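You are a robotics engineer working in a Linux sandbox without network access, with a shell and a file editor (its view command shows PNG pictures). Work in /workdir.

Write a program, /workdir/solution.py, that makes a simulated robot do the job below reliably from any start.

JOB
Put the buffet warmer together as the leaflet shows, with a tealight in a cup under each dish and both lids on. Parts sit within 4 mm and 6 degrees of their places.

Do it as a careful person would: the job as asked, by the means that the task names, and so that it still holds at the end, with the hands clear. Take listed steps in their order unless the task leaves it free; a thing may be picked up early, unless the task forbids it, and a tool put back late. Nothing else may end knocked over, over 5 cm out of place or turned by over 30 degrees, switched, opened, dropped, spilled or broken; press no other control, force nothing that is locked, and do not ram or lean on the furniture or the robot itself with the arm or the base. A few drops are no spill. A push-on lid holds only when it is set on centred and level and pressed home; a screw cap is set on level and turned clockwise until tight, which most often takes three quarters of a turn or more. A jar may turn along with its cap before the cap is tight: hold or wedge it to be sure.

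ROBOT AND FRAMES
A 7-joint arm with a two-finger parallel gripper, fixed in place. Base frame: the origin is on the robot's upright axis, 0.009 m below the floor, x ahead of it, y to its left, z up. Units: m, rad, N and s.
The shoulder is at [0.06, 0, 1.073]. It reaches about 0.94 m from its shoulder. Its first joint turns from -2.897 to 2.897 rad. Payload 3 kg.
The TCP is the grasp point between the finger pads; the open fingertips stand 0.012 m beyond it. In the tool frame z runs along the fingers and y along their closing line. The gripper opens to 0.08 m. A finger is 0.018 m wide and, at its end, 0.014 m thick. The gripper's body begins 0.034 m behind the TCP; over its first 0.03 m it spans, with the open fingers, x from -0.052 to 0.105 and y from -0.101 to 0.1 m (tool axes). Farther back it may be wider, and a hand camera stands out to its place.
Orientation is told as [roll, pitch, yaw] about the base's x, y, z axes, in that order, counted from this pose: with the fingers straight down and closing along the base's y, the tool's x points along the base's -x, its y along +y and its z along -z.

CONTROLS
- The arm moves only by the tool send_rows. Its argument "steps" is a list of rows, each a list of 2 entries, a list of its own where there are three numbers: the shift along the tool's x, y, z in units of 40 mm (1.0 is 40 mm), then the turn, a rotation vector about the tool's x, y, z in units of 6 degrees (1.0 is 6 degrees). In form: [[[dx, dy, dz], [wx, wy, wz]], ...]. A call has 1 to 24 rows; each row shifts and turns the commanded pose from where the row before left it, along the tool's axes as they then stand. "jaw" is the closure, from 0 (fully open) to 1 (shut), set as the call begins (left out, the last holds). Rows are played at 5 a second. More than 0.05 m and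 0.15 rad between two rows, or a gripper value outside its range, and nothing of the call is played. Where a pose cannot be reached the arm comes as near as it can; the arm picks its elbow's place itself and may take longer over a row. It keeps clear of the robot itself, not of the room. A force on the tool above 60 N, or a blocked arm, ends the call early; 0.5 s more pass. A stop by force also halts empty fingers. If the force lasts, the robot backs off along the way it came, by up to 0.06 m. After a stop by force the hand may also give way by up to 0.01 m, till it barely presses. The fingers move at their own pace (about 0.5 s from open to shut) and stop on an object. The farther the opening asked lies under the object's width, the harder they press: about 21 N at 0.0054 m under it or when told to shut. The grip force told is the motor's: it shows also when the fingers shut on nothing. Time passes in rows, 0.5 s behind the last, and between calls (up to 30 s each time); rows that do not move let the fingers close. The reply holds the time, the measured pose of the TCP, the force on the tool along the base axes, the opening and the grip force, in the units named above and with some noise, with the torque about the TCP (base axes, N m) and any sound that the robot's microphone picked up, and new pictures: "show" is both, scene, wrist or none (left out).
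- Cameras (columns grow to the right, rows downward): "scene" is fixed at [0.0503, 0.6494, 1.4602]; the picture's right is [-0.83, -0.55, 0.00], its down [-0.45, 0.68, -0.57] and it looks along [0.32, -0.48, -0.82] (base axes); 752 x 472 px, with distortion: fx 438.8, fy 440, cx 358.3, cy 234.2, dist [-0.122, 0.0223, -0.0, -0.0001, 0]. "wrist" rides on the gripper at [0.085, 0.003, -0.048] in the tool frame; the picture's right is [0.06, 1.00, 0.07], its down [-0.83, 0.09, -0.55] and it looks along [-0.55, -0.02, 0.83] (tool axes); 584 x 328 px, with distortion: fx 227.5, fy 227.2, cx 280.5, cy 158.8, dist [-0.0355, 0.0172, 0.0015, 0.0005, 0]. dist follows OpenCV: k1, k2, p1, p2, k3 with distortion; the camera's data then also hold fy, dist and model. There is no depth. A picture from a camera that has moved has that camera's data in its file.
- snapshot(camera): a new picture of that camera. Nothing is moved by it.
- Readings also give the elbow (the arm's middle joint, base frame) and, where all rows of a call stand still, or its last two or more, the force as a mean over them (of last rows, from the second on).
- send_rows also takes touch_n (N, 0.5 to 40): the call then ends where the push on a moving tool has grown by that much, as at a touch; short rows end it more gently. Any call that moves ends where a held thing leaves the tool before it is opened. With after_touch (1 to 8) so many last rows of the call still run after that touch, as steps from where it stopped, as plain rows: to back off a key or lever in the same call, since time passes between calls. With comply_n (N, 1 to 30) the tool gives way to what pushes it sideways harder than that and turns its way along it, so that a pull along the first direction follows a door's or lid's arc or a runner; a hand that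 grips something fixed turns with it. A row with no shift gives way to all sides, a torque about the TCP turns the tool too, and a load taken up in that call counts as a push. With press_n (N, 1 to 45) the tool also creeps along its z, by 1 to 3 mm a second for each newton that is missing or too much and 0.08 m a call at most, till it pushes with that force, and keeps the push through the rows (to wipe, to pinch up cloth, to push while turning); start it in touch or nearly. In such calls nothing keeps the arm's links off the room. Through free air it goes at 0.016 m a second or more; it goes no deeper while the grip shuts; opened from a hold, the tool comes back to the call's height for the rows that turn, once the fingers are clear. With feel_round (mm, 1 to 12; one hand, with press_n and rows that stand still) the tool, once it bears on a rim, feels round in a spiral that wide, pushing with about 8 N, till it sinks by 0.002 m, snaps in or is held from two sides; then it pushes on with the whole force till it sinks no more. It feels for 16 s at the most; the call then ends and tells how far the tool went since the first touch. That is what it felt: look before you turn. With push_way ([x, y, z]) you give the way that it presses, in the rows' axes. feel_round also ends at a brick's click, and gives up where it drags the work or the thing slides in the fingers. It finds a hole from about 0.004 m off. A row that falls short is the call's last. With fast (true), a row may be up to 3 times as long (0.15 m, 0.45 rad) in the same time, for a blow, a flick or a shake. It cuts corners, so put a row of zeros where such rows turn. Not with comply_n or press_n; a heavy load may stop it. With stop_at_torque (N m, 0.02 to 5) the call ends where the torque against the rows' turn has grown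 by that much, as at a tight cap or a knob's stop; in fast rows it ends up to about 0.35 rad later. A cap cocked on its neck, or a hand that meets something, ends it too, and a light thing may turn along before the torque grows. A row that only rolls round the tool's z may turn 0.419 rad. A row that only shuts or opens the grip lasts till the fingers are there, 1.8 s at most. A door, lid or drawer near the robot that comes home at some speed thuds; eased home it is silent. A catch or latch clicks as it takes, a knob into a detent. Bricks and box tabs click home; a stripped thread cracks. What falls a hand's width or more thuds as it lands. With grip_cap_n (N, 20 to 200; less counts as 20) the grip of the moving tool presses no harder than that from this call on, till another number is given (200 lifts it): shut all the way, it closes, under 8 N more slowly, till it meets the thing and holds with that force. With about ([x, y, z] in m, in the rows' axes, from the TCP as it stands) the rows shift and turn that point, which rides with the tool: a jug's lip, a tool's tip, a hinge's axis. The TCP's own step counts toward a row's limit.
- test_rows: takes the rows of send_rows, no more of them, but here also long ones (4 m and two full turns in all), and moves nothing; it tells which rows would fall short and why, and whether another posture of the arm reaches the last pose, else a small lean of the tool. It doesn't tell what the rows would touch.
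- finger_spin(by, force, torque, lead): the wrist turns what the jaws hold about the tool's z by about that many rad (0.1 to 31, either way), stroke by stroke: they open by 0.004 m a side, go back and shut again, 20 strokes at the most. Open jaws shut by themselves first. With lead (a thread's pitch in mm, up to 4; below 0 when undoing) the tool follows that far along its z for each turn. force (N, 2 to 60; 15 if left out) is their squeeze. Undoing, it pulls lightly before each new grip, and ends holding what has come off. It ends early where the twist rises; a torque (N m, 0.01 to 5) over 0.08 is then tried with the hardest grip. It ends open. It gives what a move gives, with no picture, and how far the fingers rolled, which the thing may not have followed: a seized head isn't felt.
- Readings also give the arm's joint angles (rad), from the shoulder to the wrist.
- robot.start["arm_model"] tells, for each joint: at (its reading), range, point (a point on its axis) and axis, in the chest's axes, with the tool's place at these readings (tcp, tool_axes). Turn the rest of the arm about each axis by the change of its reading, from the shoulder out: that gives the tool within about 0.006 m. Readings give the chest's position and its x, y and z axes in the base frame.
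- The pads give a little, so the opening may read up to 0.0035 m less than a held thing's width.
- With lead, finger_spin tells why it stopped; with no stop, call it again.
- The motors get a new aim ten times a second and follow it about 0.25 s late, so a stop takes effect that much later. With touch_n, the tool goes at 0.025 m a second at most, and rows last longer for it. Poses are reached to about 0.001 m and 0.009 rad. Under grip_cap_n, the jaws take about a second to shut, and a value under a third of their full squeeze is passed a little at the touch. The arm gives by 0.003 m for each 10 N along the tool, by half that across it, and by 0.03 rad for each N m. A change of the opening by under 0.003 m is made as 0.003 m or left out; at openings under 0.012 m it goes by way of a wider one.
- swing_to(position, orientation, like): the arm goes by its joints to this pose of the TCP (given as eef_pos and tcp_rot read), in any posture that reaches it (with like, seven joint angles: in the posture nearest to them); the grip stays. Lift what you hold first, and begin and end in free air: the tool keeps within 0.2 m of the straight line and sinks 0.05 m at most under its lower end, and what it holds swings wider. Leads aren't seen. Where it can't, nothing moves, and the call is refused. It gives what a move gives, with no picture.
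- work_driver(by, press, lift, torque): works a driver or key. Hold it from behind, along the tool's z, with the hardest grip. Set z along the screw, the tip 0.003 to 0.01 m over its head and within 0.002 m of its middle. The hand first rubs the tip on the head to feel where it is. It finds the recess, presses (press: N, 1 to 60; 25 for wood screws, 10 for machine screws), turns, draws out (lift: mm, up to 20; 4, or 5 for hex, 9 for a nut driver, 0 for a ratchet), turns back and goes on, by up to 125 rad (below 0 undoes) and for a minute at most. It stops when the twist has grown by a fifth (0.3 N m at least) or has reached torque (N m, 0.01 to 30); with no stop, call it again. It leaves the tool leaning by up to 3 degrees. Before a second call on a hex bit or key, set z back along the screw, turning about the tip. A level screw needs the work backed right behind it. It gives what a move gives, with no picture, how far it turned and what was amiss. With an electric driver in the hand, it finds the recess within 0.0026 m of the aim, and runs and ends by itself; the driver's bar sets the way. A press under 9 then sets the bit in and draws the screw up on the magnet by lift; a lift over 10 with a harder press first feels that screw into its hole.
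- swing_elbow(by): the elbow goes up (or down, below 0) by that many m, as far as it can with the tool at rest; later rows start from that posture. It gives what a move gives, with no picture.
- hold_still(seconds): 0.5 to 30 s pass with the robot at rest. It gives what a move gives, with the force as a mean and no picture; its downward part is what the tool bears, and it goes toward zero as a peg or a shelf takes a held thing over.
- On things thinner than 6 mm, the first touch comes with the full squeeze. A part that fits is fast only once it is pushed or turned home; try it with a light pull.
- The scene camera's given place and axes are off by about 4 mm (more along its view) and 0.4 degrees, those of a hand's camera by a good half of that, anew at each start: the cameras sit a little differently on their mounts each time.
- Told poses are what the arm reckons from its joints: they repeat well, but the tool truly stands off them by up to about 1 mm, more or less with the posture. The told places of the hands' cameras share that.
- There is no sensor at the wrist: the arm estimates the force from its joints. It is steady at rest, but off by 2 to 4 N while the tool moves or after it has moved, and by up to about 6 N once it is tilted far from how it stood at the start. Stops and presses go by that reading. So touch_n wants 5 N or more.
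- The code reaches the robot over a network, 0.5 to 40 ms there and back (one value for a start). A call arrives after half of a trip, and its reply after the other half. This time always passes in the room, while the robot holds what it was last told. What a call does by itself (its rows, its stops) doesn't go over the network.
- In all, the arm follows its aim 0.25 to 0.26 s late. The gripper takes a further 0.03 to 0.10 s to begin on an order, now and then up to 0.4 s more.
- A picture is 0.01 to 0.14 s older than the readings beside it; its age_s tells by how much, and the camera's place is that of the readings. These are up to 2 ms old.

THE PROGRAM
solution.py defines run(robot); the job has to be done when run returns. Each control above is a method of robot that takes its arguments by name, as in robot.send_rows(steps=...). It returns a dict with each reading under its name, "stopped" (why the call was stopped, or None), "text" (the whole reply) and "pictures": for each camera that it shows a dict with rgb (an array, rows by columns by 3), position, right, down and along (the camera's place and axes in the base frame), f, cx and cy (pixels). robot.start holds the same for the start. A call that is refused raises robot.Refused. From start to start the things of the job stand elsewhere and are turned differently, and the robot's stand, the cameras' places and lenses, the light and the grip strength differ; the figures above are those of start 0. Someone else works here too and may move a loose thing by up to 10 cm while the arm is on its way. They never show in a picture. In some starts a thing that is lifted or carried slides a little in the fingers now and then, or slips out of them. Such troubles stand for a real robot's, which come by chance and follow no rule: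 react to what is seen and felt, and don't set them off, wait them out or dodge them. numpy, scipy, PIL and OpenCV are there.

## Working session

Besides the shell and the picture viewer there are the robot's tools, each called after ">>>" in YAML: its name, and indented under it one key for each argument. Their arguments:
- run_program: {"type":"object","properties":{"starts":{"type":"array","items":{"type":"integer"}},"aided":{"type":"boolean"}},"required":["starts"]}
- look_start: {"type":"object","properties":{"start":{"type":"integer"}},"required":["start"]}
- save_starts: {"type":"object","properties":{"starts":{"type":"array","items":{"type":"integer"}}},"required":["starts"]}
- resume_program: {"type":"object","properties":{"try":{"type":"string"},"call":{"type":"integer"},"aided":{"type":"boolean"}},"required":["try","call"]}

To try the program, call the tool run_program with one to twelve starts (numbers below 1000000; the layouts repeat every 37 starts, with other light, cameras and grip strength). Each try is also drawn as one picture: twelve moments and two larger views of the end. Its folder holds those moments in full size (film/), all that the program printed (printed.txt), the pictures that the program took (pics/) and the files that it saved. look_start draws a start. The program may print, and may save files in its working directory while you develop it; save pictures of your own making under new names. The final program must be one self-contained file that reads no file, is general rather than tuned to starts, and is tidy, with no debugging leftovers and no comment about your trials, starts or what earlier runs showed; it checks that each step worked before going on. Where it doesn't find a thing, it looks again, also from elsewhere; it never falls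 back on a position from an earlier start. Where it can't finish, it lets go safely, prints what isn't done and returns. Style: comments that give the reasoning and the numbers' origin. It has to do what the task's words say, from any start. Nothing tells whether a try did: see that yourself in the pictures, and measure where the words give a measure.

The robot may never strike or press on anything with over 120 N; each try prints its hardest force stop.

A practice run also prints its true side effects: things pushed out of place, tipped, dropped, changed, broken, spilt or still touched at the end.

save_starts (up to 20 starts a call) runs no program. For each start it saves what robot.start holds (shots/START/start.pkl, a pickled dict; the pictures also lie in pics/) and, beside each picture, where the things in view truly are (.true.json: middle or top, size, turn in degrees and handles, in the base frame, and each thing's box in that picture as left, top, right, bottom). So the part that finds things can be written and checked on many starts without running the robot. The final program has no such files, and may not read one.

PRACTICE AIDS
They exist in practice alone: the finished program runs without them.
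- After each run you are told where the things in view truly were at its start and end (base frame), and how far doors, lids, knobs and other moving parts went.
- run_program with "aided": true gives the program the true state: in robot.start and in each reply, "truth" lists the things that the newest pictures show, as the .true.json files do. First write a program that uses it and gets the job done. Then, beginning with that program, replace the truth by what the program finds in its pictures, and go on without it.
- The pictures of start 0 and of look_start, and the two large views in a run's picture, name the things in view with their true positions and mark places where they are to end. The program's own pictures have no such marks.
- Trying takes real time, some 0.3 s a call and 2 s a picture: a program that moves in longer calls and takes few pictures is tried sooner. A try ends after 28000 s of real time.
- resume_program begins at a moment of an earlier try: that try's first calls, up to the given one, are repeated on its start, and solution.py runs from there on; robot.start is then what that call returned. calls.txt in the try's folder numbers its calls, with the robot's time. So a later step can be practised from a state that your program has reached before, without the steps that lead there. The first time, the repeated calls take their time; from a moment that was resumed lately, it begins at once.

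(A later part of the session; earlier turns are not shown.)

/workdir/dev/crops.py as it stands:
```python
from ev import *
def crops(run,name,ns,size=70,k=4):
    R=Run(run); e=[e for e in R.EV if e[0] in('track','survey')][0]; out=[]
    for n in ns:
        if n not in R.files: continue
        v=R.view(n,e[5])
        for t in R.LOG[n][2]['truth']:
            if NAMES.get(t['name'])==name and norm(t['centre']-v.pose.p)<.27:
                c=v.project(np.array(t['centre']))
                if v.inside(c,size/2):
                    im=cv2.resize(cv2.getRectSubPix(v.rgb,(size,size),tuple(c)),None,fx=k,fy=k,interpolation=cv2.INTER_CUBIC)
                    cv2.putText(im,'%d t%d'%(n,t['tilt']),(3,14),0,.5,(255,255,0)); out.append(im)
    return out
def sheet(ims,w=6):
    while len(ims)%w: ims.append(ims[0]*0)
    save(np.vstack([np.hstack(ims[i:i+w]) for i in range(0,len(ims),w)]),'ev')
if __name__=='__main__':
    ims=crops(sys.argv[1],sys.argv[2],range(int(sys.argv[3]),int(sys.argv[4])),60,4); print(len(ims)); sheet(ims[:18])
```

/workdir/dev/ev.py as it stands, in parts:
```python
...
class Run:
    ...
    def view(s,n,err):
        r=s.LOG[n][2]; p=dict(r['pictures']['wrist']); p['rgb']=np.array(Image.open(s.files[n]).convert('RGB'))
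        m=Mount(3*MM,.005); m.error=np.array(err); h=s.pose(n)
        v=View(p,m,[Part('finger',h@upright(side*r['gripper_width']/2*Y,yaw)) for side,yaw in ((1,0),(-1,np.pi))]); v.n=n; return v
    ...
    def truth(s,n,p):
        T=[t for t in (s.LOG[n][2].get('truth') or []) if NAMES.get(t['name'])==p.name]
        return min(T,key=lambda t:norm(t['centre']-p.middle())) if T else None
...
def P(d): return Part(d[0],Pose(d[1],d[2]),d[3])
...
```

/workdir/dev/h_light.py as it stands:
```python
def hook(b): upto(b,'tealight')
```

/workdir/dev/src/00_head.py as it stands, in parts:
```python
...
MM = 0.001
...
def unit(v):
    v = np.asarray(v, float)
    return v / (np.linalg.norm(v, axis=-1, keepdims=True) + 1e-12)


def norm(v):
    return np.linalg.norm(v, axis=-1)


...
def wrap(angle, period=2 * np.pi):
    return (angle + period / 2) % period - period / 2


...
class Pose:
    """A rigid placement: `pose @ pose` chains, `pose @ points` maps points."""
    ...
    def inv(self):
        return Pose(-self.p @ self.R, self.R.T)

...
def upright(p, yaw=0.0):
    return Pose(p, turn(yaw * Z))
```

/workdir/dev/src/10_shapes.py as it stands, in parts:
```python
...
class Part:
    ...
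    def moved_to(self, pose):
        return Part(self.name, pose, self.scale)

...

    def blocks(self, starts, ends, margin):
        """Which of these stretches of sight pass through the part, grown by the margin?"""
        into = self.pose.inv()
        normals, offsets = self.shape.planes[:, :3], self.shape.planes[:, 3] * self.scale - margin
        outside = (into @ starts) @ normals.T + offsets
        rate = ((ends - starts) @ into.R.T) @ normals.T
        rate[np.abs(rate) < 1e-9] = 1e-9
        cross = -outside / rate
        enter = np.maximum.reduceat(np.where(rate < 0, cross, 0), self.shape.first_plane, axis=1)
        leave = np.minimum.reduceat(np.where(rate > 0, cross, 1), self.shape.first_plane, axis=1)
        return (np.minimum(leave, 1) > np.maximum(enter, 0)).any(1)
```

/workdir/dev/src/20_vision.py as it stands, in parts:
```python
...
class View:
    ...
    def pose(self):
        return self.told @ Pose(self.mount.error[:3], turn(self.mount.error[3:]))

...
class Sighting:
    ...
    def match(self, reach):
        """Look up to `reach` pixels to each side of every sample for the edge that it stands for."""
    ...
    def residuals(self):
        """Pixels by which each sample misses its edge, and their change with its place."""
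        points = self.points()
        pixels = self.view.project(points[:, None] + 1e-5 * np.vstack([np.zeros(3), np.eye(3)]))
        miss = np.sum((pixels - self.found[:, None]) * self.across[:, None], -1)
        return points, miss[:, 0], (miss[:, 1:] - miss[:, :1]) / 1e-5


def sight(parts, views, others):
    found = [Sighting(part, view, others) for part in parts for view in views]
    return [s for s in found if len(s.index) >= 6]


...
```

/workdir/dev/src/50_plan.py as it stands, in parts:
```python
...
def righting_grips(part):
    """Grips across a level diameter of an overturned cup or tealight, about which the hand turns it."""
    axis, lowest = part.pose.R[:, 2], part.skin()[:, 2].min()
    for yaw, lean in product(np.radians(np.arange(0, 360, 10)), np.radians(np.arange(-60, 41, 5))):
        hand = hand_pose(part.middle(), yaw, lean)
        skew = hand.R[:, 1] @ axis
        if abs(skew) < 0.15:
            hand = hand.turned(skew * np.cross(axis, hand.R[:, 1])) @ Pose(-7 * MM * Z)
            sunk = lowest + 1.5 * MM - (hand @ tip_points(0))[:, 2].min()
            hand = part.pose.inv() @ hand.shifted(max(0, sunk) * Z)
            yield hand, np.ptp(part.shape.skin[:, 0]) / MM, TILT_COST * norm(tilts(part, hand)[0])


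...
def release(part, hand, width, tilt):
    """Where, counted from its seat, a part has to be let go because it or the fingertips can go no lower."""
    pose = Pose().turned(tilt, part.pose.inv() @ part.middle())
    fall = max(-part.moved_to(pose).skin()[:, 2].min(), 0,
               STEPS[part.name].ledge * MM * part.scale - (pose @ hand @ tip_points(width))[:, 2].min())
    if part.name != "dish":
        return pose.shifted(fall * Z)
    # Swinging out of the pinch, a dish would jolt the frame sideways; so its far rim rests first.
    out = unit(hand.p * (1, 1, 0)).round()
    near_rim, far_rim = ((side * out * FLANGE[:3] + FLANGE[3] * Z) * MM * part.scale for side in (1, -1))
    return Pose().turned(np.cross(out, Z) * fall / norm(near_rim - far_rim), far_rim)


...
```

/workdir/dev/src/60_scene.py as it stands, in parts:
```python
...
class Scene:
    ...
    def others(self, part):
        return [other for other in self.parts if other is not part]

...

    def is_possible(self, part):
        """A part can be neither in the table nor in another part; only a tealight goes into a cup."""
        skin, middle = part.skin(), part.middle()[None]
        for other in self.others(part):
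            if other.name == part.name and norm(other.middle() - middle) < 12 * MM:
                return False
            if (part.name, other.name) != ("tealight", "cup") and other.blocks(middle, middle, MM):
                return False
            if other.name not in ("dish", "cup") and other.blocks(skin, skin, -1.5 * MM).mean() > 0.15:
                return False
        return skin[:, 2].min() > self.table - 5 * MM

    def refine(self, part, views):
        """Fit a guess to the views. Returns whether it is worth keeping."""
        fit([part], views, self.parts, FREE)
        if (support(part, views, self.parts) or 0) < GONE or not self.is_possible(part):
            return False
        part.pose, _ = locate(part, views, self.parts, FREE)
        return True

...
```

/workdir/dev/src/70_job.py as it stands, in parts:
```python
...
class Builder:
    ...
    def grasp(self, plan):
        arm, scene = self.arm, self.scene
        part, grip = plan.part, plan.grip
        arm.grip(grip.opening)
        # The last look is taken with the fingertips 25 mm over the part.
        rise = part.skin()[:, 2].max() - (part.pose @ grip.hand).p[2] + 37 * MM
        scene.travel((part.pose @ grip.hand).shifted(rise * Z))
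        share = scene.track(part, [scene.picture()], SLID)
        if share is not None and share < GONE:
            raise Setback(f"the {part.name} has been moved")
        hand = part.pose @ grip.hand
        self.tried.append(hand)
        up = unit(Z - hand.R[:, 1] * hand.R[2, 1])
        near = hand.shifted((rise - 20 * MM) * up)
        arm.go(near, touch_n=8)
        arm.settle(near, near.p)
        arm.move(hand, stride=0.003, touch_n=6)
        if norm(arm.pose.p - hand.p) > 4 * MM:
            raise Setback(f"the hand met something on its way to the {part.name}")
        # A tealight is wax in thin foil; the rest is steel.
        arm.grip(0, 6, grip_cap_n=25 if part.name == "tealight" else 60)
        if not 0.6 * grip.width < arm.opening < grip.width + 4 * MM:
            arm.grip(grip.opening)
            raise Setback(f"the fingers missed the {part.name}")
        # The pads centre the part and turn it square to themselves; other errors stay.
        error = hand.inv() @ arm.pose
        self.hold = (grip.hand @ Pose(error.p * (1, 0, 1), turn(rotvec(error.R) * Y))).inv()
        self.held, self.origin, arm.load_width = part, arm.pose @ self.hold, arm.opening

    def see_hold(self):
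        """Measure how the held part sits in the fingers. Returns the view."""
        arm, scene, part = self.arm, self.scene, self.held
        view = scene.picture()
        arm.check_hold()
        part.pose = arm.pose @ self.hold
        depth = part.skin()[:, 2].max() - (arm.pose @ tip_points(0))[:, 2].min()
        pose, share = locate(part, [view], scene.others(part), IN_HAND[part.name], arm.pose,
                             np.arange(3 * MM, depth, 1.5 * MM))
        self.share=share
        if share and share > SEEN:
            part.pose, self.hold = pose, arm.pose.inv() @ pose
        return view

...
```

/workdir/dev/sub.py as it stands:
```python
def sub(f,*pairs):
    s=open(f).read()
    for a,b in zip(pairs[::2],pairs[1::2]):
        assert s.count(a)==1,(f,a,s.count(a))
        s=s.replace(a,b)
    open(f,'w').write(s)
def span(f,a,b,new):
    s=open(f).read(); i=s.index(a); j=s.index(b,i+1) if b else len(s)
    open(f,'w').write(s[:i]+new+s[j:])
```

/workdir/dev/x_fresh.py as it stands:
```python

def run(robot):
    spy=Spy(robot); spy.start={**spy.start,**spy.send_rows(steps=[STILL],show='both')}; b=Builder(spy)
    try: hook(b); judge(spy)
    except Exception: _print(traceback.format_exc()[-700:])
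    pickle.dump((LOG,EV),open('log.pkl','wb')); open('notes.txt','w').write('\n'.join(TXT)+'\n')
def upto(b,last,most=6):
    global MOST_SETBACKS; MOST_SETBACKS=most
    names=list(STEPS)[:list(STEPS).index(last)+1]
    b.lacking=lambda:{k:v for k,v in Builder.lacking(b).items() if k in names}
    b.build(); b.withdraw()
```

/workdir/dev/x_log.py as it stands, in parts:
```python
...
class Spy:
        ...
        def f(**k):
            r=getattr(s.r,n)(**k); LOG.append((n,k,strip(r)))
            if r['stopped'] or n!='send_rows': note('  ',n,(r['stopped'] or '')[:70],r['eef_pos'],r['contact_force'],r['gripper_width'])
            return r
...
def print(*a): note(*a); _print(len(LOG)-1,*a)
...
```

View /workdir/view/ev.png

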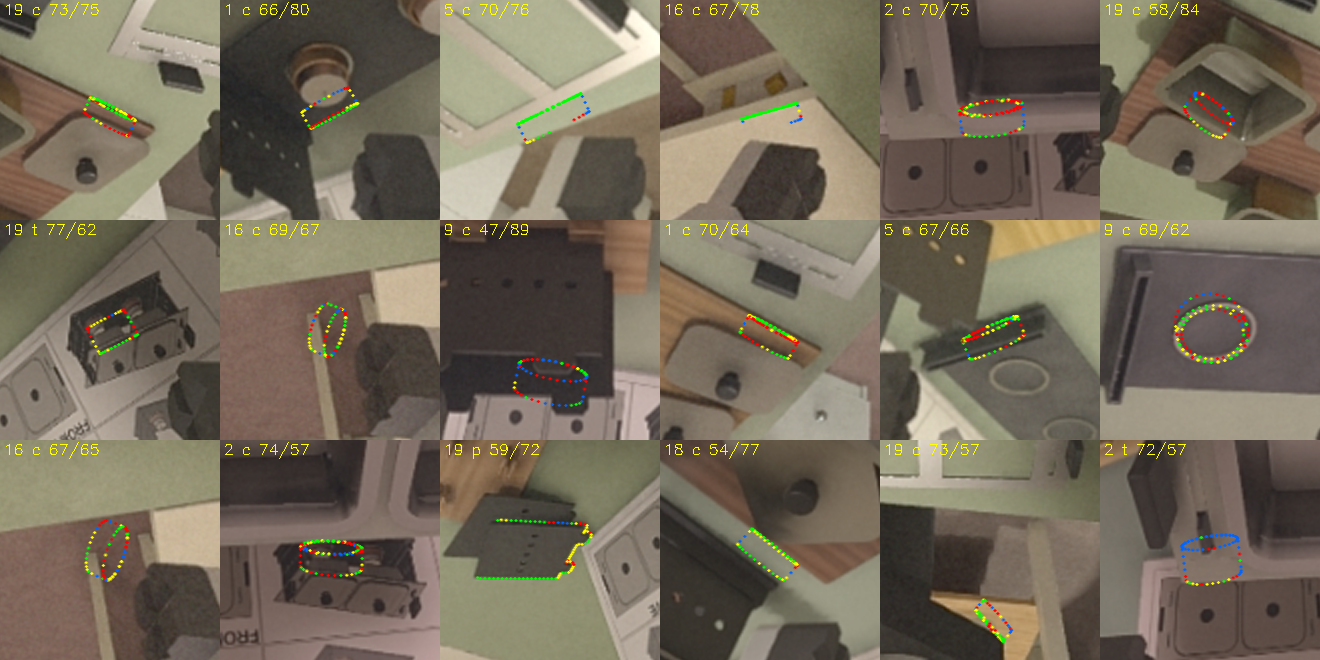

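```bash
cd /workdir/dev; python3 - <<'E'
from sub import *
span('src/60_scene.py','    def is_possible','    def refine','''    def is_possible(self, part):
        """A part can be neither in the table nor in another part, but for a tealight in a cup."""
        skin, middle = part.skin(), part.middle()[None]
        for other in self.others(part):
            pair = {part.name: part, other.name: other}
            if len(pair) == 1 and norm(other.middle() - middle) < 12 * MM:
                return False
            if set(pair) == {"cup", "tealight"} and pair["tealight"].foot() > pair["cup"].foot() + 2 * MM:
                continue
            if other.blocks(middle, middle, MM):
                return False
            if other.name != "dish" and other.blocks(skin, skin, -1.5 * MM).mean() > 0.15:
                return False
        return part.foot() > self.table - 5 * MM

''')
sub('src/10_shapes.py','''    def blocks(self''','''    def foot(self):
        return self.skin()[:, 2].min()

    def top(self):
        return self.skin()[:, 2].max()

    def blocks(self''')
sub('src/50_plan.py','part.skin()[:, 2].min()\n','part.foot()\n','-part.moved_to(pose).skin()[:, 2].min()','-part.moved_to(pose).foot()')
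sub('src/70_job.py','rise = part.skin()[:, 2].max()','rise = part.top()','depth = part.skin()[:, 2].max()','depth = part.top()')
E
python3 t9.py 014_start1 014_start3 014_start12 014_start13 013_start38 013_start40 013_start43 013_start44 013_start46 013_start48
echo "def hook(b): KIT['panel']=0; upto(b,'tealight')" > h_light.py; ./build.sh x_log.py x_fresh.py h_light.py
```

```text
1 f 93/1.5 | p 90/1.3 87/1.9 | d 90/2.0 80/1.4 | l 92/1.0 85/1.7 | t 89/1.5 87/2.0 | c 80/1.7 82/1.1 20s
3 f 88/0.6 | p 87/0.4 76/1.4 | d 77/0.7 84/1.3 | l 84/0.9 85/1.5 | t 82/0.6 82/1.4 | c 79/0.9 74/0.6 21s
12 f 92/0.9 | p 84/0.4 82/0.4 | d 77/0.6 78/0.7 | l 93/0.3 88/0.5 | t 86/0.4 88/0.6 | c 90/0.9 85/0.5 20s
13 f 92/1.3 | p 82/3.3 84/2.9 | d 81/1.7 87/1.7 | l 91/0.9 84/1.4 | t 87/1.8 91/1.6 | c 88/1.1 89/1.6 22s
38 f 95/1.0 | p 93/1.7 84/1.3 | d 90/1.2 80/1.9 | l 92/1.0 87/0.9 | t 94/1.2 93/0.8 | c 85/1.1 87/1.1 18s
40 f 88/0.6 | p 88/0.7 77/1.6 | d 72/0.4 88/0.5 | l 83/0.6 82/1.0 | t 86/0.3 84/1.0 | c 73/0.8 67/0.9 28s
43 f 93/1.0 | p 89/1.7 85/1.3 | d 79/0.9 82/1.8 | l 91/1.5 92/1.6 | t 88/1.3 88/1.1 | c 81/1.6 83/1.3 33s
44 f 93/0.9 | p 92/1.7 90/2.1 | d 82/1.6 77/1.9 | l 87/1.7 87/1.2 | t 90/1.8 85/1.8 | c 69/2.1 68/1.9 21s
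46 f 93/0.1 | p 92/0.2 77/1.8 | d 81/0.7 87/0.7 | l 89/0.7 92/0.6 | t 92/1.3 90/0.5 | c 88/1.6 88/1.1 24s
48 f 94/1.3 | p 93/1.4 88/1.0 | d 86/1.8 87/1.8 | l 87/1.1 91/1.6 | t 89/1.7 89/1.5 | c 93/1.6 90/1.2 12s
1841 ../solution.py
```

>>> resume_program:
  try: "012_start19"
  call: 145
  aided: true

```text
start 19: the program ran to its end; ended at 495 s after 126 calls; force stops 0; side effects: none; picture: runs/019_start19/film.png
truly, at the start (base frame, m): warmer base middle [0.586, 0.429, 0.75], turned -56.0 degrees; top frame middle [0.451, 0.314, 0.752], turned -45.0 degrees; side panel middle [0.744, 0.202, 0.796], turned 132.0 degrees; burner cup middle [0.571, 0.18, 0.751], turned -87.0 degrees; tealight middle [0.822, 0.141, 0.749], turned -18.0 degrees; small steel dish middle [0.207, 0.694, 0.769], turned 115.0 degrees; small steel lid middle [0.345, 0.718, 0.761], turned 115.0 degrees; side panel middle [0.765, 0.212, 0.796], turned 131.0 degrees; burner cup middle [0.682, 0.052, 0.752], turned 0.0 degrees; tealight middle [0.747, 0.089, 0.753], turned -21.0 degrees; small steel dish middle [0.437, 0.584, 0.769], turned 105.0 degrees; small steel lid middle [0.288, 0.529, 0.761], turned -152.0 degrees
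truly, at the end (base frame, m): warmer base middle [0.586, 0.429, 0.75], turned -56.0 degrees; top frame middle [0.451, 0.314, 0.752], turned -45.0 degrees; side panel middle [0.843, 0.231, 0.752], turned 140.0 degrees; burner cup middle [0.556, 0.472, 0.754], turned 39.0 degrees; tealight middle [0.555, 0.472, 0.761], turned 3.0 degrees; small steel dish middle [0.207, 0.694, 0.769], turned 115.0 degrees; small steel lid middle [0.345, 0.718, 0.761], turned 115.0 degrees; side panel middle [0.8, 0.233, 0.754], turned 128.0 degrees; burner cup middle [0.616, 0.385, 0.754], turned 97.0 degrees; tealight middle [0.616, 0.385, 0.761], turned -51.0 degrees; small steel dish middle [0.437, 0.584, 0.769], turned 105.0 degrees; small steel lid middle [0.288, 0.529, 0.761], turned -152.0 degrees; buffet warmer leaflet middle [0.822, 0.506, 0.87], turned -55.0 degrees; serving board middle [0.342, 0.627, 0.742], turned -62.0 degrees; slotted board middle [0.674, 0.183, 0.749], turned -44.0 degrees
68 Setback: the tealight does not yet sit right.
126 c 1,-1,z17 0,0,z17|t 0,-2,z25 0,0,z25|p 194,102,z15t101 168,68,z17t107|f 20,-176,z15|d -378,-166,z33 -159,-37,z33|l -321,-38,z25 -196,-191,z25
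```

```bash
cd /workdir/dev; cat ../runs/019_start19/notes.txt | cut -c1-200
```

```text
 25 survey [0.7, 0.4, 0.4, -3.4, 2.2, 2.6] scale 0.9300 table 0.7385 []
 30 track cup 2 0.91 [0.0, -0.0, 0.0] err [-0.4, -0.5, 0.0] tilt 0.4/0
 30   seat cup [0.1, -0.3, 0.2] tilt 0.4 yaw 67.0
 36 track cup 2 0.88 [0.0, -0.2, -0.2] err [0.4, -0.3, -0.3] tilt 1.7/0
 36   seat cup [-0.6, 0.2, -0.1] tilt 1.7 yaw 56.7
 42 track tealight 2 0.89 [0.0, 0.0, -0.0] err [0.1, -0.9, -1.0] tilt 164.1/163
 42 PICK tealight cost 14.35 [-1.9, -3.1, 4.9] lean [ -0. 149.   0.] q [ 0.51  0.81  0.    1.7  -0.43  0.67  1.91] ('cup', 93)
 46 track tealight 1 0.80 [0.6, -0.8, -0.3] err [0.7, -1.7, -1.2] tilt 164.1/163
 49   held 0.0343 25.3 [ 0.848  0.857 -0.361  1.717  0.009  0.618  1.648]
 51   in hand tealight 0.9 [0.4, 0.2, -0.9] [ 0.1 -0.1 -0. ] foot [0.4, 0.2, -0.9] 0.0343 err [0.6, -0.1, -0.4] tilt 164.3/163 before err [0.8, -0.8, -1.1] tilt 164.1/163
 55   in hand tealight 0.87 [0.3, 0.2, -0.3] [ 0.1 -0.4 -0. ] foot [0.3, 0.2, -0.4] 0.0343 err [0.5, 0.1, -0.0] tilt 93.5/92 before err [0.3, -0.0, -0.4] tilt 93.2/92
 58    send_rows stopped in row 4: the force on the tool changed by as much as was aske [0.5609, 0.4682, 0.792] [-2.8, 2.1, 3.1] 0.0343
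 68 track tealight 2 0.71 [0.0, 0.0, 0.0] err [-0.2, -0.1, -0.4] tilt 90.3/90
 68 Setback: the tealight does not yet sit right.
 70 STOCK
 78 stock: missing [] [] 1s
 83 track tealight 2 0.81 [-0.0, -0.0, 0.1] err [-0.0, -0.3, -0.3] tilt 89.5/90
 83 PICK tealight cost 1.19 [-2.2, -3.3, 16.6] lean [  0. -35.   0.] q [ 0.96  0.87  0.    1.6  -1.2   1.07 -0.79] ('cup', 0)
 87 track tealight 1 0.77 [-0.1, -0.2, 1.3] err [-0.1, -0.5, 1.0] tilt 89.5/90
 95   held 0.0343 25.4 [ 0.885  0.873  0.093  1.595 -1.265  1.117 -0.778]
 97   in hand tealight 0.87 [0.9, -0.1, -0.8] [ 0.1 -0.6 -0. ] foot [0.8, -0.2, -0.8] 0.0343 err [-0.1, -0.1, 2.4] tilt 88.9/90 before err [0.0, -0.3, 1.2] tilt 89.5/90
101   in hand tealight 0.92 [-1.9, -0.2, 1.9] [ 0.1  2.9 -0. ] foot [-1.1, -0.2, 1.6] 0.0343 err [0.1, 0.2, -0.9] tilt 2.8/1 before err [0.2, -2.1, -0.2] tilt 0.2/1
101 track cup 1 0.93 [-0.3, -0.4, -0.1] err [-0.3, -0.8, -0.2] tilt 0.4/0
108   down True [0.0, 0.1, 0.4] [0.3 1.9 1.4]
117 track tealight 2 0.98 [-0.0, 0.1, 0.0] err [-0.3, -0.3, 0.0] tilt 0.3/0
117   seat tealight [-0.0, -0.1, -0.2] tilt 0.3 yaw 32.8
123 track tealight 2 0.98 [-0.1, 0.1, 0.0] err [0.7, -0.6, 0.1] tilt 0.2/0
123   seat tealight [-0.9, -0.2, 0.1] tilt 0.2 yaw 0.9
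126 c 1,-1,z17 0,0,z17|t 0,-2,z25 0,0,z25|p 194,102,z15t101 168,68,z17t107|f 20,-176,z15|d -378,-166,z33 -159,-37,z33|l -321,-38,z25 -196,-191,z25
```

```bash
cd /workdir/dev; cat > t18.py <<'E'
from crops import *
from scipy.linalg import eigh
def firm(part,views,others,eps=4):
    hits,total=np.zeros((3,3)),eps*np.eye(3)
    for s in sight([part],views,others):
        s.match(2.5); ways=unit(s.residuals()[2]); worth=s.worth*np.where(s.on_dark,.3,1)
        total+=ways.T*worth@ways
        hits+=ways.T*(worth*s.sure*np.clip(1.5-np.abs(s.miss)/s.slack,0,1))@ways
    return eigh(hits,total)[0][0]
if __name__=='__main__':
  res=pickle.load(open('/tmp/f1.pkl','rb'))+pickle.load(open('/tmp/f2.pkl','rb')); out={}; cache={}
  for r in res:
    if r[4]+r[5]<1.0: continue
    if r[0] not in cache:
        R=Run(r[0]); after=[v for v in R.EV if v[0]=='track' and v[1][0]>r[2][-1]][0]; O=[P(d) for d in [after[2]]+after[4]]; cache={r[0]:([R.view(n,r[3]) for n in r[2]],[p for p in O if p.pose.tilt<1])}
    V,O=cache[r[0]]; out.setdefault(r[1],[]).append((firm(P(r[8]),V,O),r[4],r[5],r[7],r[0][9:],np.degrees(P(r[8]).pose.tilt)))
  for k,v in out.items(): print('FALSE',k,' '.join('%d(%d/%d c%d #%s t%d)'%(*np.array(x[:4])*100,*x[4:]) for x in sorted(v)[::-1][:14]))
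  out={}
  for run in [os.path.basename(r) for r in sorted(glob.glob('../runs/01[24679]_*'))]:
    R=Run(run)
    for e in R.EV:
        if e[0]=='track' and len(e[1])==4 and (e[7] or 0)>.55:
            p=P(e[3]); out.setdefault((p.name,p.pose.tilt>1),[]).append(firm(p,[R.view(n,e[5]) for n in e[1]],[P(d) for d in e[4]]))
    e=R.EV[0]
    if run[:3]=='014':
        V=[R.view(n,e[5]) for n in sorted(R.files)[1:12]]; O=[P(d) for d in e[4]+[e[2]]]
        for p in O: out.setdefault((p.name,'survey'),[]).append(firm(p,V,O))
  for k,v in out.items(): print(k,len(v),np.percentile(v,[0,10,50,100]).round(2))
E
python3 t18.py
```

```text
FALSE panel 47(44/64 c0 #10 t90) 46(42/64 c0 #10 t91) 46(45/64 c0 #10 t90) 45(47/73 c0 #19 t91) 44(44/62 c0 #19 t92) 43(48/72 c42 #19 t89) 42(38/64 c2 #13 t92) 41(46/62 c0 #19 t91) 40(44/60 c41 #17 t90) 40(37/73 c11 #13 t90) 39(47/57 c29 #18 t96) 37(59/72 c0 #19 t102) 36(50/72 c0 #19 t102) 35(54/72 c0 #19 t102)
FALSE tealight 64(49/72 c62 #13 t165) 63(49/71 c54 #16 t162) 62(44/71 c54 #16 t162) 58(34/68 c55 #5 t163) 57(51/66 c62 #12 t175) 57(54/67 c55 #5 t163) 56(62/69 c68 #9 t165) 56(52/69 c63 #16 t174) 56(48/65 c53 #12 t173) 56(56/63 c52 #6 t155) 55(31/69 c34 #13 t144) 55(56/62 c58 #3 t169) 54(42/66 c55 #13 t151) 54(54/62 c55 #3 t177)
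FALSE cup 64(47/76 c50 #17 t167) 53(67/62 c26 #17 t17) 51(57/66 c37 #9 t14) 50(64/59 c22 #17 t21) 45(69/62 c32 #9 t13) 39(34/69 c0 #19 t167) 39(39/63 c0 #19 t172) 38(71/49 c0 #2 t139) 37(60/48 c0 #19 t117) 37(70/50 c0 #19 t136) 37(78/54 c41 #19 t120) 36(71/48 c0 #19 t138) 34(58/59 c76 #19 t60) 33(67/42 c18 #9 t45)
('base', False) 48 [0.48 0.69 0.82 0.87]
('cup', False) 102 [0.   0.46 0.61 0.83]
('tealight', False) 97 [0.   0.45 0.74 0.84]
('panel', False) 61 [0.06 0.53 0.63 0.8 ]
('frame', False) 4 [0.85 0.85 0.86 0.88]
('dish', False) 6 [0.03 0.04 0.18 0.81]
('lid', False) 15 [0.76 0.78 0.87 0.88]
('frame', 'survey') 12 [0.86 0.87 0.9  0.96]
('panel', 'survey') 24 [0.48 0.67 0.76 0.82]
('dish', 'survey') 24 [0.63 0.66 0.72 0.82]
('lid', 'survey') 24 [0.76 0.79 0.87 0.92]
('tealight', 'survey') 24 [0.7  0.76 0.81 0.87]
('cup', 'survey') 24 [0.6  0.68 0.75 0.81]
('base', 'survey') 12 [0.79 0.8  0.84 0.87]
('panel', True) 1 [0.71 0.71 0.71 0.71]
('tealight', True) 1 [0.65 0.65 0.65 0.65]
```

```bash
cd /workdir/dev; for r in 1 3 4 6 7 8 9 12 13 18 19; do echo "#$r $(tail -1 ../runs/014_start$r/printed.txt | sed 's/,z[0-9]*//g' | cut -d'|' -f3-)  :: $(grep -E 'seat (frame|dish|lid)' ../runs/014_start$r/notes.txt | sed -E 's/ *[0-9]+ +seat (.)[a-z]* \[([^,]*), ([^,]*),.*/\1 \2,\3/' | tr '\n' ' ')"; done; sed -n '/PICK frame/,/seat frame/p' ../runs/014_start1/notes.txt | cut -c1-210
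```

```text
#1 p 1,1 1,0|f 1,1|d -0,1 1,1|l 1,1 1,3  :: f -0.3,-0.9 d 0.8,-0.6 d 0.2,0.8 l -0.2,-0.4 l 2.0,0.7 
#3 p -0,-0 -1,1|f 0,0|d -2,-1 0,0|l 1,1 -3,-0  :: f 0.4,-0.3 d 1.0,0.6 d -0.6,-0.2 l -1.5,0.1 l 0.1,0.5 
#4 p 0,0 0,-1|f -1,1|d -0,-0 -0,-0|l 1,-0 1,1  :: f -0.0,0.4 d -1.4,0.2 d -0.3,0.8 l -0.3,0.4 l 0.6,0.9 
#6 p 1,-1 0,-0|f 0,0|d -1,-1 -1,-0|l 0,0 -1,-1  :: f 0.8,-0.2 d -0.2,0.8 d -0.1,-0.1 l 0.8,0.1 l 0.1,0.4 
#7 p -1,-0 -0,2|f 0,0|d 2,1 1,-0|l 2,1 1,1  :: f -0.5,-0.1 d 1.1,-0.1 d -0.1,0.7 l 0.4,-1.3 l -0.6,0.1 
#8 p 1,-0 1,2t1|f 1,-0|d 1,-1 0,0|l 1,-1 -1,-0  :: f 0.6,-0.4 d 0.2,0.7 d -0.5,0.5 l -0.5,-0.3 l -0.3,0.3 
#9 p -0,-2 -0,1|f 0,0|d -0,0 2,-2|l 1,-1 -0,0  :: f -0.4,0.1 d 0.8,0.5 d -0.0,0.1 l 0.6,-0.5 l -0.8,-0.3 
#12 p 0,-1 1,1|f 1,2|d 1,2 2,2|l 1,4 2,2  :: f -0.9,-0.5 d 0.2,-0.3 d -0.1,-1.0 l -0.2,0.2 l -0.5,-0.1 
#13 p -0,-1 0,1|f 1,-1|d 1,-2 2,-0|l 2,0 2,-1  :: f -0.0,0.2 d 0.9,-0.4 d -0.3,0.9 l -0.2,-0.2 l -0.8,0.6 
#18 p -0,1 0,1|f 0,0|d 1,0 -0,0|l -0,0 0,1  :: f 0.2,0.1 d -0.9,-0.1 d 0.8,-0.4 l 0.2,-0.1 l 4.0,0.0 l 0.6,-0.0 
#19 p 1,1 0,-0|f 1,2|d 1,0 1,1|l 2,1 1,2  :: f -0.6,-1.0 d 0.3,0.4 d -0.4,0.4 l 0.3,0.3 l 0.1,-0.8 
337 PICK frame cost 0.02 [129.5, 0.0, 17.7] lean [0. 0. 0.] q [ 1.3   0.55  0.    2.25 -0.01  0.34  0.33]
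341 track frame 1 0.90 [0.1, 0.4, 0.1] err [1.0, 1.1, 0.9] tilt 0.3/0
349   held 0.0075 35.5 [ 1.344  0.55  -0.042  2.251  0.059  0.333  0.284]
351   in hand frame 0.94 [0.6, 0.1, -0.3] [-0.3  0.   0. ] foot [0.7, 0.3, 0.5] 0.0075 err [-0.1, 0.6, 1.4] tilt 0.5/0 before err [0.4, 1.0, 1.9] tilt 0.3/0
354   in hand frame 0.96 [-0.3, 0.2, 0.2] [-0.1 -0.   0.1] foot [-0.1, 0.2, 0.3] 0.0075 err [0.9, 0.0, 2.1] tilt 0.1/0 before err [0.9, -0.2, 2.4] tilt 0.1/0
354 track base 1 0.92 [-0.6, -0.8, 0.0] err [1.0, 0.1, 1.8] tilt 0.1/0
357    send_rows stopped in row 7: the force on the tool changed by as much as was aske [0.328, 0.6666, 0.8714] [0.7, 0.4, -1.9] 0.0075
358   down False [-0.2, -0.4, 11.2] [ 0.   0.4 -2.5]
358   down False [-0.2, -0.4, 11.2] [ 0.   0.4 -2.5]
361   in hand frame 0.96 [0.0, 0.1, -0.0] [-0.1  0.   0.1] foot [0.3, 0.2, 0.2] 0.0075 err [-0.0, 0.2, 1.9] tilt 0.2/0 before err [0.3, 0.3, 2.1] tilt 0.3/0
361 track base 1 0.88 [0.0, 0.1, 0.0] err [1.1, 0.3, 1.8] tilt 0.1/0
365    send_rows stopped in row 7: the force on the tool changed by as much as was aske [0.3277, 0.6666, 0.8715] [0.1, 0.3, -1.6] 0.0075
366   down False [-0.4, 0.1, 10.7] [-0.2  0.2 -1.2]
366   down False [-0.4, 0.1, 10.7] [-0.2  0.2 -1.2]
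369   in hand frame 0.95 [-0.3, -0.2, -0.0] [-0. -0.  0.] foot [-0.2, -0.2, 0.0] 0.0075 err [0.0, 0.3, 1.8] tilt 0.1/0 before err [-0.2, 0.3, 1.8] tilt 0.2/0
369 track base 1 0.93 [-0.2, -0.1, 0.0] err [0.9, 0.2, 1.8] tilt 0.1/0
376    send_rows stopped in row 6: the force on the tool changed by as much as was aske [0.3261, 0.665, 0.8718] [0.6, 0.6, -2.1] 0.0075
377   down False [-1.5, -1.2, 11.7] [ 0.5  0.4 -2.4]
377   down False [-1.5, -1.2, 11.7] [ 0.5  0.4 -2.4]
380   in hand frame 0.94 [-0.0, -0.2, 0.2] [ 0. -0.  0.] foot [0.0, -0.2, 0.2] 0.0075 err [0.7, 0.7, 1.4] tilt 0.1/0 before err [0.5, 0.8, 1.6] tilt 0.1/0
380 track base 1 0.89 [0.4, 0.1, 0.0] err [1.3, 0.3, 1.8] tilt 0.1/0
387    send_rows stopped in row 6: the force on the tool changed by as much as was aske [0.3288, 0.6666, 0.8715] [-1.0, 0.5, -2.4] 0.0075
388   down False [1.3, 1.3, 11.2] [-0.9  0.5 -2.6]
388   down False [1.3, 1.3, 11.2] [-0.9  0.5 -2.6]
391   in hand frame 0.94 [0.0, 0.2, 0.2] [ 0.1 -0.   0. ] foot [0.0, 0.2, 0.0] 0.0075 err [0.7, 0.9, 1.1] tilt 0.2/0 before err [0.9, 0.8, 1.1] tilt 0.2/0
391 track base 1 0.91 [-0.4, 0.1, -0.0] err [0.9, 0.4, 1.8] tilt 0.1/0
394    send_rows stopped in row 7: the force on the tool changed by as much as was aske [0.3261, 0.667, 0.8712] [-0.5, 0.1, -1.2] 0.0075
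395   down False [-1.6, 1.0, 10.3] [-0.1 -0.2 -3.1]
395   down False [-1.6, 1.0, 10.3] [-0.1 -0.2 -3.1]
398   in hand frame 0.95 [-0.1, -0.2, -0.0] [ 0.   0.1 -0. ] foot [-0.1, -0.2, -0.1] 0.0075 err [0.3, 0.5, 1.8] tilt 0.1/0 before err [0.1, 0.6, 1.7] tilt 0.1/0
398 track base 1 0.89 [0.1, 0.0, -0.0] err [1.0, 0.4, 1.8] tilt 0.1/0
402    send_rows stopped in row 6: the force on the tool changed by as much as was aske [0.3285, 0.6648, 0.8717] [0.5, 0.5, -1.9] 0.0075
403   down False [0.9, -1.2, 11.4] [ 0.6  0.1 -2.2]
403   down False [0.9, -1.2, 11.4] [ 0.6  0.1 -2.2]
404 Setback: the frame does not go into its seat.
409   down True [-0.3, -0.3, -0.0] [ 0.7  0.7 -0.5]
413 STOCK
421 stock: missing []
426 track panel 2 0.89 [0.2, -0.2, -0.1] err [1.1, 0.8, 1.1] tilt 2.6/2
426 PICK panel cost 1.20 [9.5, 0.0, 90.8] lean [-0. -5. -0.] q [ 1.19  0.73  0.    1.62 -0.11  0.72  0.44]
430 track panel 1 0.91 [0.1, 0.7, -0.0] err [1.2, 1.5, 1.1] tilt 2.6/2
438   held 0.0024 34.5 [ 1.709  0.86  -0.618  1.595  0.536  0.792  0.075]
449 track panel 2 0.94 [0.0, 0.0, 0.0] err [0.4, 0.8, 1.0] tilt 0.2/0
454 track frame 2 0.97 [0.0, 0.0, 0.0] err [0.6, 0.2, 0.7] tilt 0.4/0
454 PICK frame cost 0.08 [-129.5, 0.0, 17.7] lean [0. 0. 0.] q [ 0.79  0.52  0.    2.32  0.    0.29 -0.18]
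458 track frame 1 0.86 [-0.5, 0.3, 0.1] err [0.1, 0.6, 0.8] tilt 0.4/0
463   held 0.0075 34.8 [ 1.272  0.574 -0.396  2.29   0.62   0.37  -0.628]
465   in hand frame 0.92 [-0.3, 0.2, -0.4] [0.4 0.2 0. ] foot [-0.3, 0.1, 0.4] 0.0075 err [0.4, 1.1, 1.5] tilt 0.2/0 before err [0.4, 0.7, 1.9] tilt 0.5/0
468   in hand frame 0.91 [0.1, 0.2, 0.0] [ 0.  -0.1  0. ] foot [-0.0, 0.2, 0.1] 0.0075 err [0.5, 0.6, 1.0] tilt 0.3/0 before err [0.6, 0.5, 1.1] tilt 0.3/0
468 track base 1 0.86 [-0.2, -0.4, -0.0] err [0.9, 0.2, 1.8] tilt 0.1/0
470   down True [0.1, 0.7, 1.2] [-0.1  0.1 -0.2]
471   in hand frame 0.93 [-0.5, 0.1, 0.0] [ 0. -0. -0.] foot [-0.5, 0.1, 0.1] 0.0075 err [0.4, 1.1, 1.1] tilt 0.4/0 before err [0.2, 0.7, 1.2] tilt 0.4/0
471 track base 1 0.89 [-0.1, 0.3, 0.0] err [0.8, 0.5, 1.8] tilt 0.1/0
471   down True [0.6, 0.8, 1.1] [0.2 0.3 0.3]
480 track frame 2 0.87 [0.0, 0.0, -0.0] err [1.0, 0.6, 1.1] tilt 0.3/0
480   seat frame [-0.3, -0.9, 0.1] tilt 0.3 yaw -0.2
```

```bash
cd /workdir/dev; cat > t19.py <<'E'
from ev import *
for r in sys.argv[1:]:
    R=Run(r); e=[e for e in R.EV if e[0]=='track'][-1]; O=[P(d) for d in [e[3]]+e[4]]; b=[p for p in O if p.name=='base'][0]
    Bs=[(n,t) for n,l in enumerate(R.LOG) for t in l[2].get('truth') or [] if t['name']=='warmer base']; B=Bs[-1][1]
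    bp=upright(b.pose.p,np.radians(B['yaw'])+wrap(b.pose.yaw-np.radians(B['yaw']),np.pi)); tp=Pose(B['centre'],bp.R)
    s=''
    for nm in('frame','dish','lid'):
        for p in O:
            if p.name==nm:
                t=next(t for t in (R.truth(n,p) for n in range(len(R.LOG)-1,0,-1)) if t and norm(t['centre']-p.middle())<.02)
                a=bp.inv()@p.middle()*1000; c=tp.inv()@t['centre']*1000; x=np.sign(a[0])*57*b.scale*(nm!='frame')
                s+=' %s %.1f,%.1f(%.1f,%.1f)'%(nm[0],a[0]-x,a[1],c[0]-x,c[1])
    print(r[9:],Bs[0][1]['centre']==B['centre'],s)
E
python3 t19.py 014_start{1,3,4,6,7,8,9,12,13,18,19};  sed -n '/seat frame/,$p' ../runs/014_start18/notes.txt | grep -A14 "PICK lid" | tail -32 | cut -c1-190 | head -20
```

```text
1 False  f 0.5,1.3(0.7,0.7) d -1.6,2.0(-0.4,1.8) d 1.4,0.8(0.5,1.0) l 0.4,2.9(1.1,3.1) l 0.2,0.8(1.2,0.3)
3 True  f -0.3,0.3(0.0,0.0) d -0.7,0.1(-1.7,-0.6) d 0.4,1.2(0.3,0.1) l 0.5,1.9(0.7,1.0) l -2.4,0.2(-2.6,-0.2)
4 True  f -0.9,1.0(-0.8,0.7) d 0.4,0.6(-0.2,-0.4) d -0.3,0.9(-0.4,-0.4) l 0.2,1.9(0.9,1.1) l 0.4,0.6(1.2,-0.3)
6 True  f -1.0,0.4(0.0,0.0) d -1.8,-0.7(-0.9,-1.5) d -0.9,0.6(-0.6,0.1) l -0.8,1.0(0.2,0.8) l -2.0,-0.5(-0.9,-1.5)
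7 True  f 0.4,0.1(0.0,0.0) d 2.0,0.1(1.9,0.2) d 1.6,0.4(0.9,0.1) l 1.5,0.3(1.9,0.2) l 0.6,1.5(0.8,1.5)
8 True  f 0.5,-0.2(1.4,-0.3) d 2.0,0.5(0.5,-0.9) d -1.0,-0.4(0.1,0.0) l -1.4,-0.2(-0.8,-0.5) l -0.4,-0.7(0.5,-0.9)
9 True  f 0.1,-0.0(0.0,0.0) d 1.0,-1.2(1.7,-1.3) d 0.1,0.2(-0.1,0.0) l -0.7,-0.2(-0.1,0.0) l 0.6,-0.7(0.9,-0.7)
12 True  f 0.8,1.7(1.1,1.6) d 0.9,1.4(1.5,1.7) d 0.7,3.1(1.3,2.4) l 1.4,1.6(1.5,1.7) l 0.6,3.5(1.1,3.8)
13 False  f 0.8,-0.3(0.7,-0.7) d 2.7,0.1(2.5,-0.2) d 1.6,-1.3(1.0,-1.9) l 1.8,0.7(1.8,0.5) l 1.3,-0.6(1.7,-1.2)
18 True  f 0.1,0.3(0.0,0.0) d 1.1,1.0(1.0,0.6) d -1.0,0.5(-0.3,0.2) l -0.5,0.5(-0.3,0.2) l 0.8,1.6(0.3,1.3)
19 False  f 0.5,1.2(1.1,1.7) d 0.7,1.3(0.8,1.1) d 2.2,0.4(1.1,0.0) l 0.5,2.4(1.4,1.9) l 0.8,0.7(1.7,0.8)
357 PICK lid cost 0.04 [0.0, 0.0, 29.3] lean [0. 0. 0.] q [ 1.42  0.77  0.    1.76 -0.    0.61  0.61]
361 track lid 1 0.92 [-0.3, 0.0, 0.0] err [-0.8, 0.3, -0.5] tilt 0.1/0
369   held 0.0221 23.5 [ 1.649  0.789 -0.241  1.756  0.298  0.63   0.421]
371   in hand lid 0.84 [-0.5, 0.1, -0.4] [ 0.3 -0.1  0. ] foot [-0.6, -0.1, -0.4] 0.0221 err [-1.3, -0.1, -0.0] tilt 0.2/0 before err [-1.7, -0.5, -0.4] tilt 0.3/0
375   in hand lid 0.78 [0.3, -0.2, 0.5] [-0.   0.1 -0. ] foot [0.3, -0.1, 0.5] 0.0221 err [-1.3, 0.4, -0.6] tilt 0.2/0 before err [-1.4, 0.7, -0.0] tilt 0.1/0
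375 track frame 1 0.83 [0.1, -0.2, -0.0] err [-0.9, 0.6, 0.2] tilt 0.1/0
375 track dish 1 0.82 [0.0, 0.1, -0.0] err [-0.7, 0.7, -0.6] tilt 0.3/0
377   down True [0.3, 0.3, 0.2] [2.9 0.4 3.7]
384 track lid 2 0.86 [-0.0, 0.0, -0.0] err [-0.1, 1.1, -0.5] tilt 0.2/0
384   seat lid [0.2, -0.1, 0.2] tilt 0.2 yaw 0.1
390 track dish 2 0.85 [-1.7, 1.6, -0.0] err [-2.3, 2.7, -0.6] tilt 0.3/0
390 track lid 2 0.48 [0.0, 0.0, 0.0] err [-2.2, 2.9, -0.5] tilt 0.2/0
390 track lid 2 0.96 [-0.0, 0.0, 0.0] err [-0.4, 0.5, -0.7] tilt 0.2/0
390 PICK lid cost 0.11 [0.0, 0.0, 29.3] lean [0. 0. 0.] q [ 1.16  0.9   0.    1.51 -0.    0.73  1.32]
394 track lid 1 0.89 [0.3, 0.2, 0.1] err [-0.1, 0.8, -0.6] tilt 0.2/0
402   held 0.0221 24.2 [ 1.548  0.983 -0.478  1.482  0.552  0.812  1.025]
404   in hand lid 0.85 [0.3, 0.1, -0.5] [0.3 0.1 0. ] foot [0.3, 0.0, -0.5] 0.0221 err [-0.6, 0.3, -0.5] tilt 0.1/0 before err [-0.4, 0.2, -0.9] tilt 0.3/0
408   in hand lid 0.84 [0.3, 0.3, 0.3] [ 0. -0. -0.] foot [0.3, 0.2, 0.3] 0.0221 err [-0.6, 0.5, -0.5] tilt 0.0/0 before err [-0.2, 0.4, -0.2] tilt 0.1/0
408 track frame 1 0.88 [0.3, 0.2, -0.0] err [-0.5, 1.0, 0.2] tilt 0.1/0
408 track dish 1 0.81 [-0.9, -0.1, -0.0] err [-1.3, 0.8, -0.4] tilt 0.2/0
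```

```bash
cd /workdir/dev; sed -n '/^408 track dish/,$p' ../runs/014_start18/notes.txt | cut -c1-190; sed -n '/PICK frame/,$p' ../runs/014_start12/notes.txt | grep -v "held\|in hand" | cut -c1-150 | head -48
```

```text
408 track dish 1 0.81 [-0.9, -0.1, -0.0] err [-1.3, 0.8, -0.4] tilt 0.2/0
411   down True [0.4, -0.0, 0.1] [ 1.1 -1.2 -0.3]
418 track dish 2 0.64 [-2.0, 2.8, 0.0] err [-3.5, 3.4, -0.4] tilt 0.2/0
418 track lid 2 0.86 [2.4, -1.7, -0.0] err [-0.2, 0.3, -0.5] tilt 0.2/0
418 track lid 2 0.85 [-0.0, -0.0, 0.0] err [-0.8, 0.7, -0.4] tilt 0.3/0
418   seat lid [4.0, 0.0, 0.2] tilt 0.3 yaw 0.3
418 Setback: the lid does not sit right.
420 STOCK
429 track dish 4 0.89 [1.7, -2.2, 0.0] err [-0.8, 0.6, -0.6] tilt 0.3/0
429 track dish 4 0.77 [1.9, -2.3, -0.0] err [-1.4, 1.1, -0.5] tilt 0.2/0
429 track lid 4 0.89 [-1.9, 2.0, -0.0] err [-0.1, 0.1, -0.6] tilt 0.2/0
429 stock: missing []
434 track lid 2 0.90 [0.0, 0.0, -0.0] err [-0.7, 0.7, -0.6] tilt 0.3/0
434   seat lid [0.6, -0.0, -0.0] tilt 0.3 yaw -0.0
434 The buffet warmer is complete.
437 c -0,0,z18 1,0,z18|t 0,-0,z25 1,-1,z25|p -0,1,z63 0,1,z63|f 0,0,z122|d 1,0,z88 -0,0,z88|l -0,0,z124 0,1,z124
437 cpu 35.641854983
310 PICK frame cost 0.02 [-134.6, 0.0, 17.9] lean [0. 0. 0.] q [ 0.56  0.49  0.    2.32  0.    0.33 -0.01]
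314 track frame 1 0.82 [0.4, 0.3, 0.0] err [-0.3, 0.7, 0.4] tilt 0.1/0
322 track base 1 0.84 [-0.1, -0.5, -0.0] err [0.2, -0.5, -0.2] tilt 0.1/0
324    send_rows stopped in row 11: the force on the tool changed by as much as was ask [0.6329, 0.4079, 0.8735] [0.6, 1.8, -3.7] 0.008
325   down True [0.4, 0.3, 1.1] [ 0.7  1.7 -3.7]
326 track base 1 0.86 [0.1, 0.5, -0.0] err [0.2, 0.0, -0.2] tilt 0.1/0
326   down True [0.4, -0.1, 1.3] [ 0.6  1.8 -3.6]
334 track cup 2 0.65 [0.5, 0.1, -0.0] err [-0.3, -0.2, 0.6] tilt 0.4/0
334 track frame 2 0.87 [-0.0, 0.0, -0.0] err [-0.3, 0.2, 0.2] tilt 0.1/0
334   seat frame [-0.9, -0.5, 0.2] tilt 0.1 yaw -0.0
339 track dish 2 0.91 [0.0, -0.0, 0.0] err [0.2, 0.6, 0.1] tilt 0.1/0
339 PICK dish cost 0.01 [-47.5, 0.0, 53.1] lean [0. 0. 0.] q [1.14 0.59 0.   1.96 0.   0.59 0.3 ]
343 track dish 1 0.83 [-0.1, 0.4, 0.1] err [0.1, 0.9, 0.2] tilt 0.1/0
352 track frame 1 0.78 [1.2, 0.2, 0.1] err [0.0, 0.1, 0.3] tilt 0.1/0
355   down True [0.7, -0.3, 0.6] [-0.4  0.7 -1. ]
363 track dish 2 0.87 [0.0, 0.0, 0.0] err [-0.3, -0.4, 0.5] tilt 0.0/0
363   seat dish [0.2, -0.3, 0.1] tilt 0.0 yaw 0.4
368 track dish 2 0.90 [0.0, 0.0, 0.0] err [-0.3, -0.5, 0.4] tilt 0.2/0
368 PICK dish cost 0.30 [-47.5, 0.0, 53.8] lean [ 0.  5. -0.] q [ 1.2   0.92  0.    1.33 -0.1   0.93 -1.06]
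372 track dish 1 0.91 [0.1, -0.1, -0.0] err [-0.2, -0.6, 0.4] tilt 0.2/0
381 track frame 1 0.91 [0.9, 0.3, 0.0] err [-0.1, 0.2, 0.3] tilt 0.1/0
387    send_rows stopped in row 24: the force on the tool changed by as much as was ask [0.5622, 0.5097, 0.8756] [1.0, 1.9, -2.3] 0.0125
388   down False [0.8, -0.8, 4.7] [ 1.7  1.9 -2.8]
391 track frame 1 0.91 [-0.1, -0.2, -0.0] err [-0.1, 0.1, 0.3] tilt 0.1/0
398    send_rows stopped in row 24: the force on the tool changed by as much as was ask [0.5627, 0.5091, 0.8767] [0.3, 1.0, -1.6] 0.0125
399   down False [0.6, -1.5, 6.1] [-0.2  1.6 -2.2]
402 track frame 1 0.93 [0.3, 0.1, 0.0] err [0.1, 0.2, 0.3] tilt 0.1/0
407    send_rows stopped in row 23: the force on the tool changed by as much as was ask [0.5644, 0.5099, 0.8787] [0.0, 1.8, 0.3] 0.0125
408   down False [1.2, -0.4, 6.1] [ 0.   2.3 -1.4]
411 track frame 1 0.93 [-0.1, 0.3, 0.0] err [0.0, 0.5, 0.3] tilt 0.1/0
413   down False [-0.7, -1.9, 3.6] [1.6 0.  4.5]
416 track frame 1 0.91 [-0.1, 0.2, 0.0] err [-0.0, 0.6, 0.4] tilt 0.1/0
418    send_rows stopped in row 23: the force on the tool changed by as much as was ask [0.5667, 0.5093, 0.8785] [-0.7, 1.6, -0.3] 0.0125
419   down False [2.6, -1.5, 5.7] [ 0.4  1.8 -0.6]
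422 track frame 1 0.92 [0.9, -0.5, -0.0] err [-0.1, 0.2, 0.4] tilt 0.1/0
429   down True [0.0, -0.1, 2.9] [-1.2  1.1  2.5]
438 track dish 2 0.84 [-0.0, 0.0, -0.0] err [0.0, 0.4, 0.4] tilt 0.2/0
438   seat dish [-0.1, -1.0, -0.1] tilt 0.2 yaw -0.1
444 track lid 2 0.91 [-0.0, 0.0, -0.0] err [-0.4, 0.2, -0.1] tilt 0.2/0
444 PICK lid cost 0.02 [0.0, 0.0, 29.8] lean [0. 0. 0.] q [ 1.43  0.78  0.    1.68 -0.    0.69 -0.41]
448 track lid 1 0.91 [-0.0, 0.1, 0.0] err [-0.4, 0.3, -0.1] tilt 0.2/0
457 track frame 1 0.94 [0.0, 0.1, 0.0] err [-0.4, -0.1, 0.4] tilt 0.1/0
457 track dish 1 0.90 [0.1, 0.1, 0.0] err [0.2, 0.7, 0.4] tilt 0.2/0
459   down True [0.7, 0.5, 0.4] [-0.1  0.2  0.1]
466 track panel 2 0.62 [0.1, 0.1, 0.0] err [0.3, 0.1, 0.6] tilt 0.2/0
466 track lid 2 0.83 [0.0, 0.0, -0.0] err [-0.5, -0.4, -0.4] tilt 0.3/0
466   seat lid [-0.2, 0.2, 0.4] tilt 0.3 yaw 0.3
472 track lid 2 0.92 [-0.0, 0.0, -0.0] err [0.1, -0.6, 0.1] tilt 0.1/0
```

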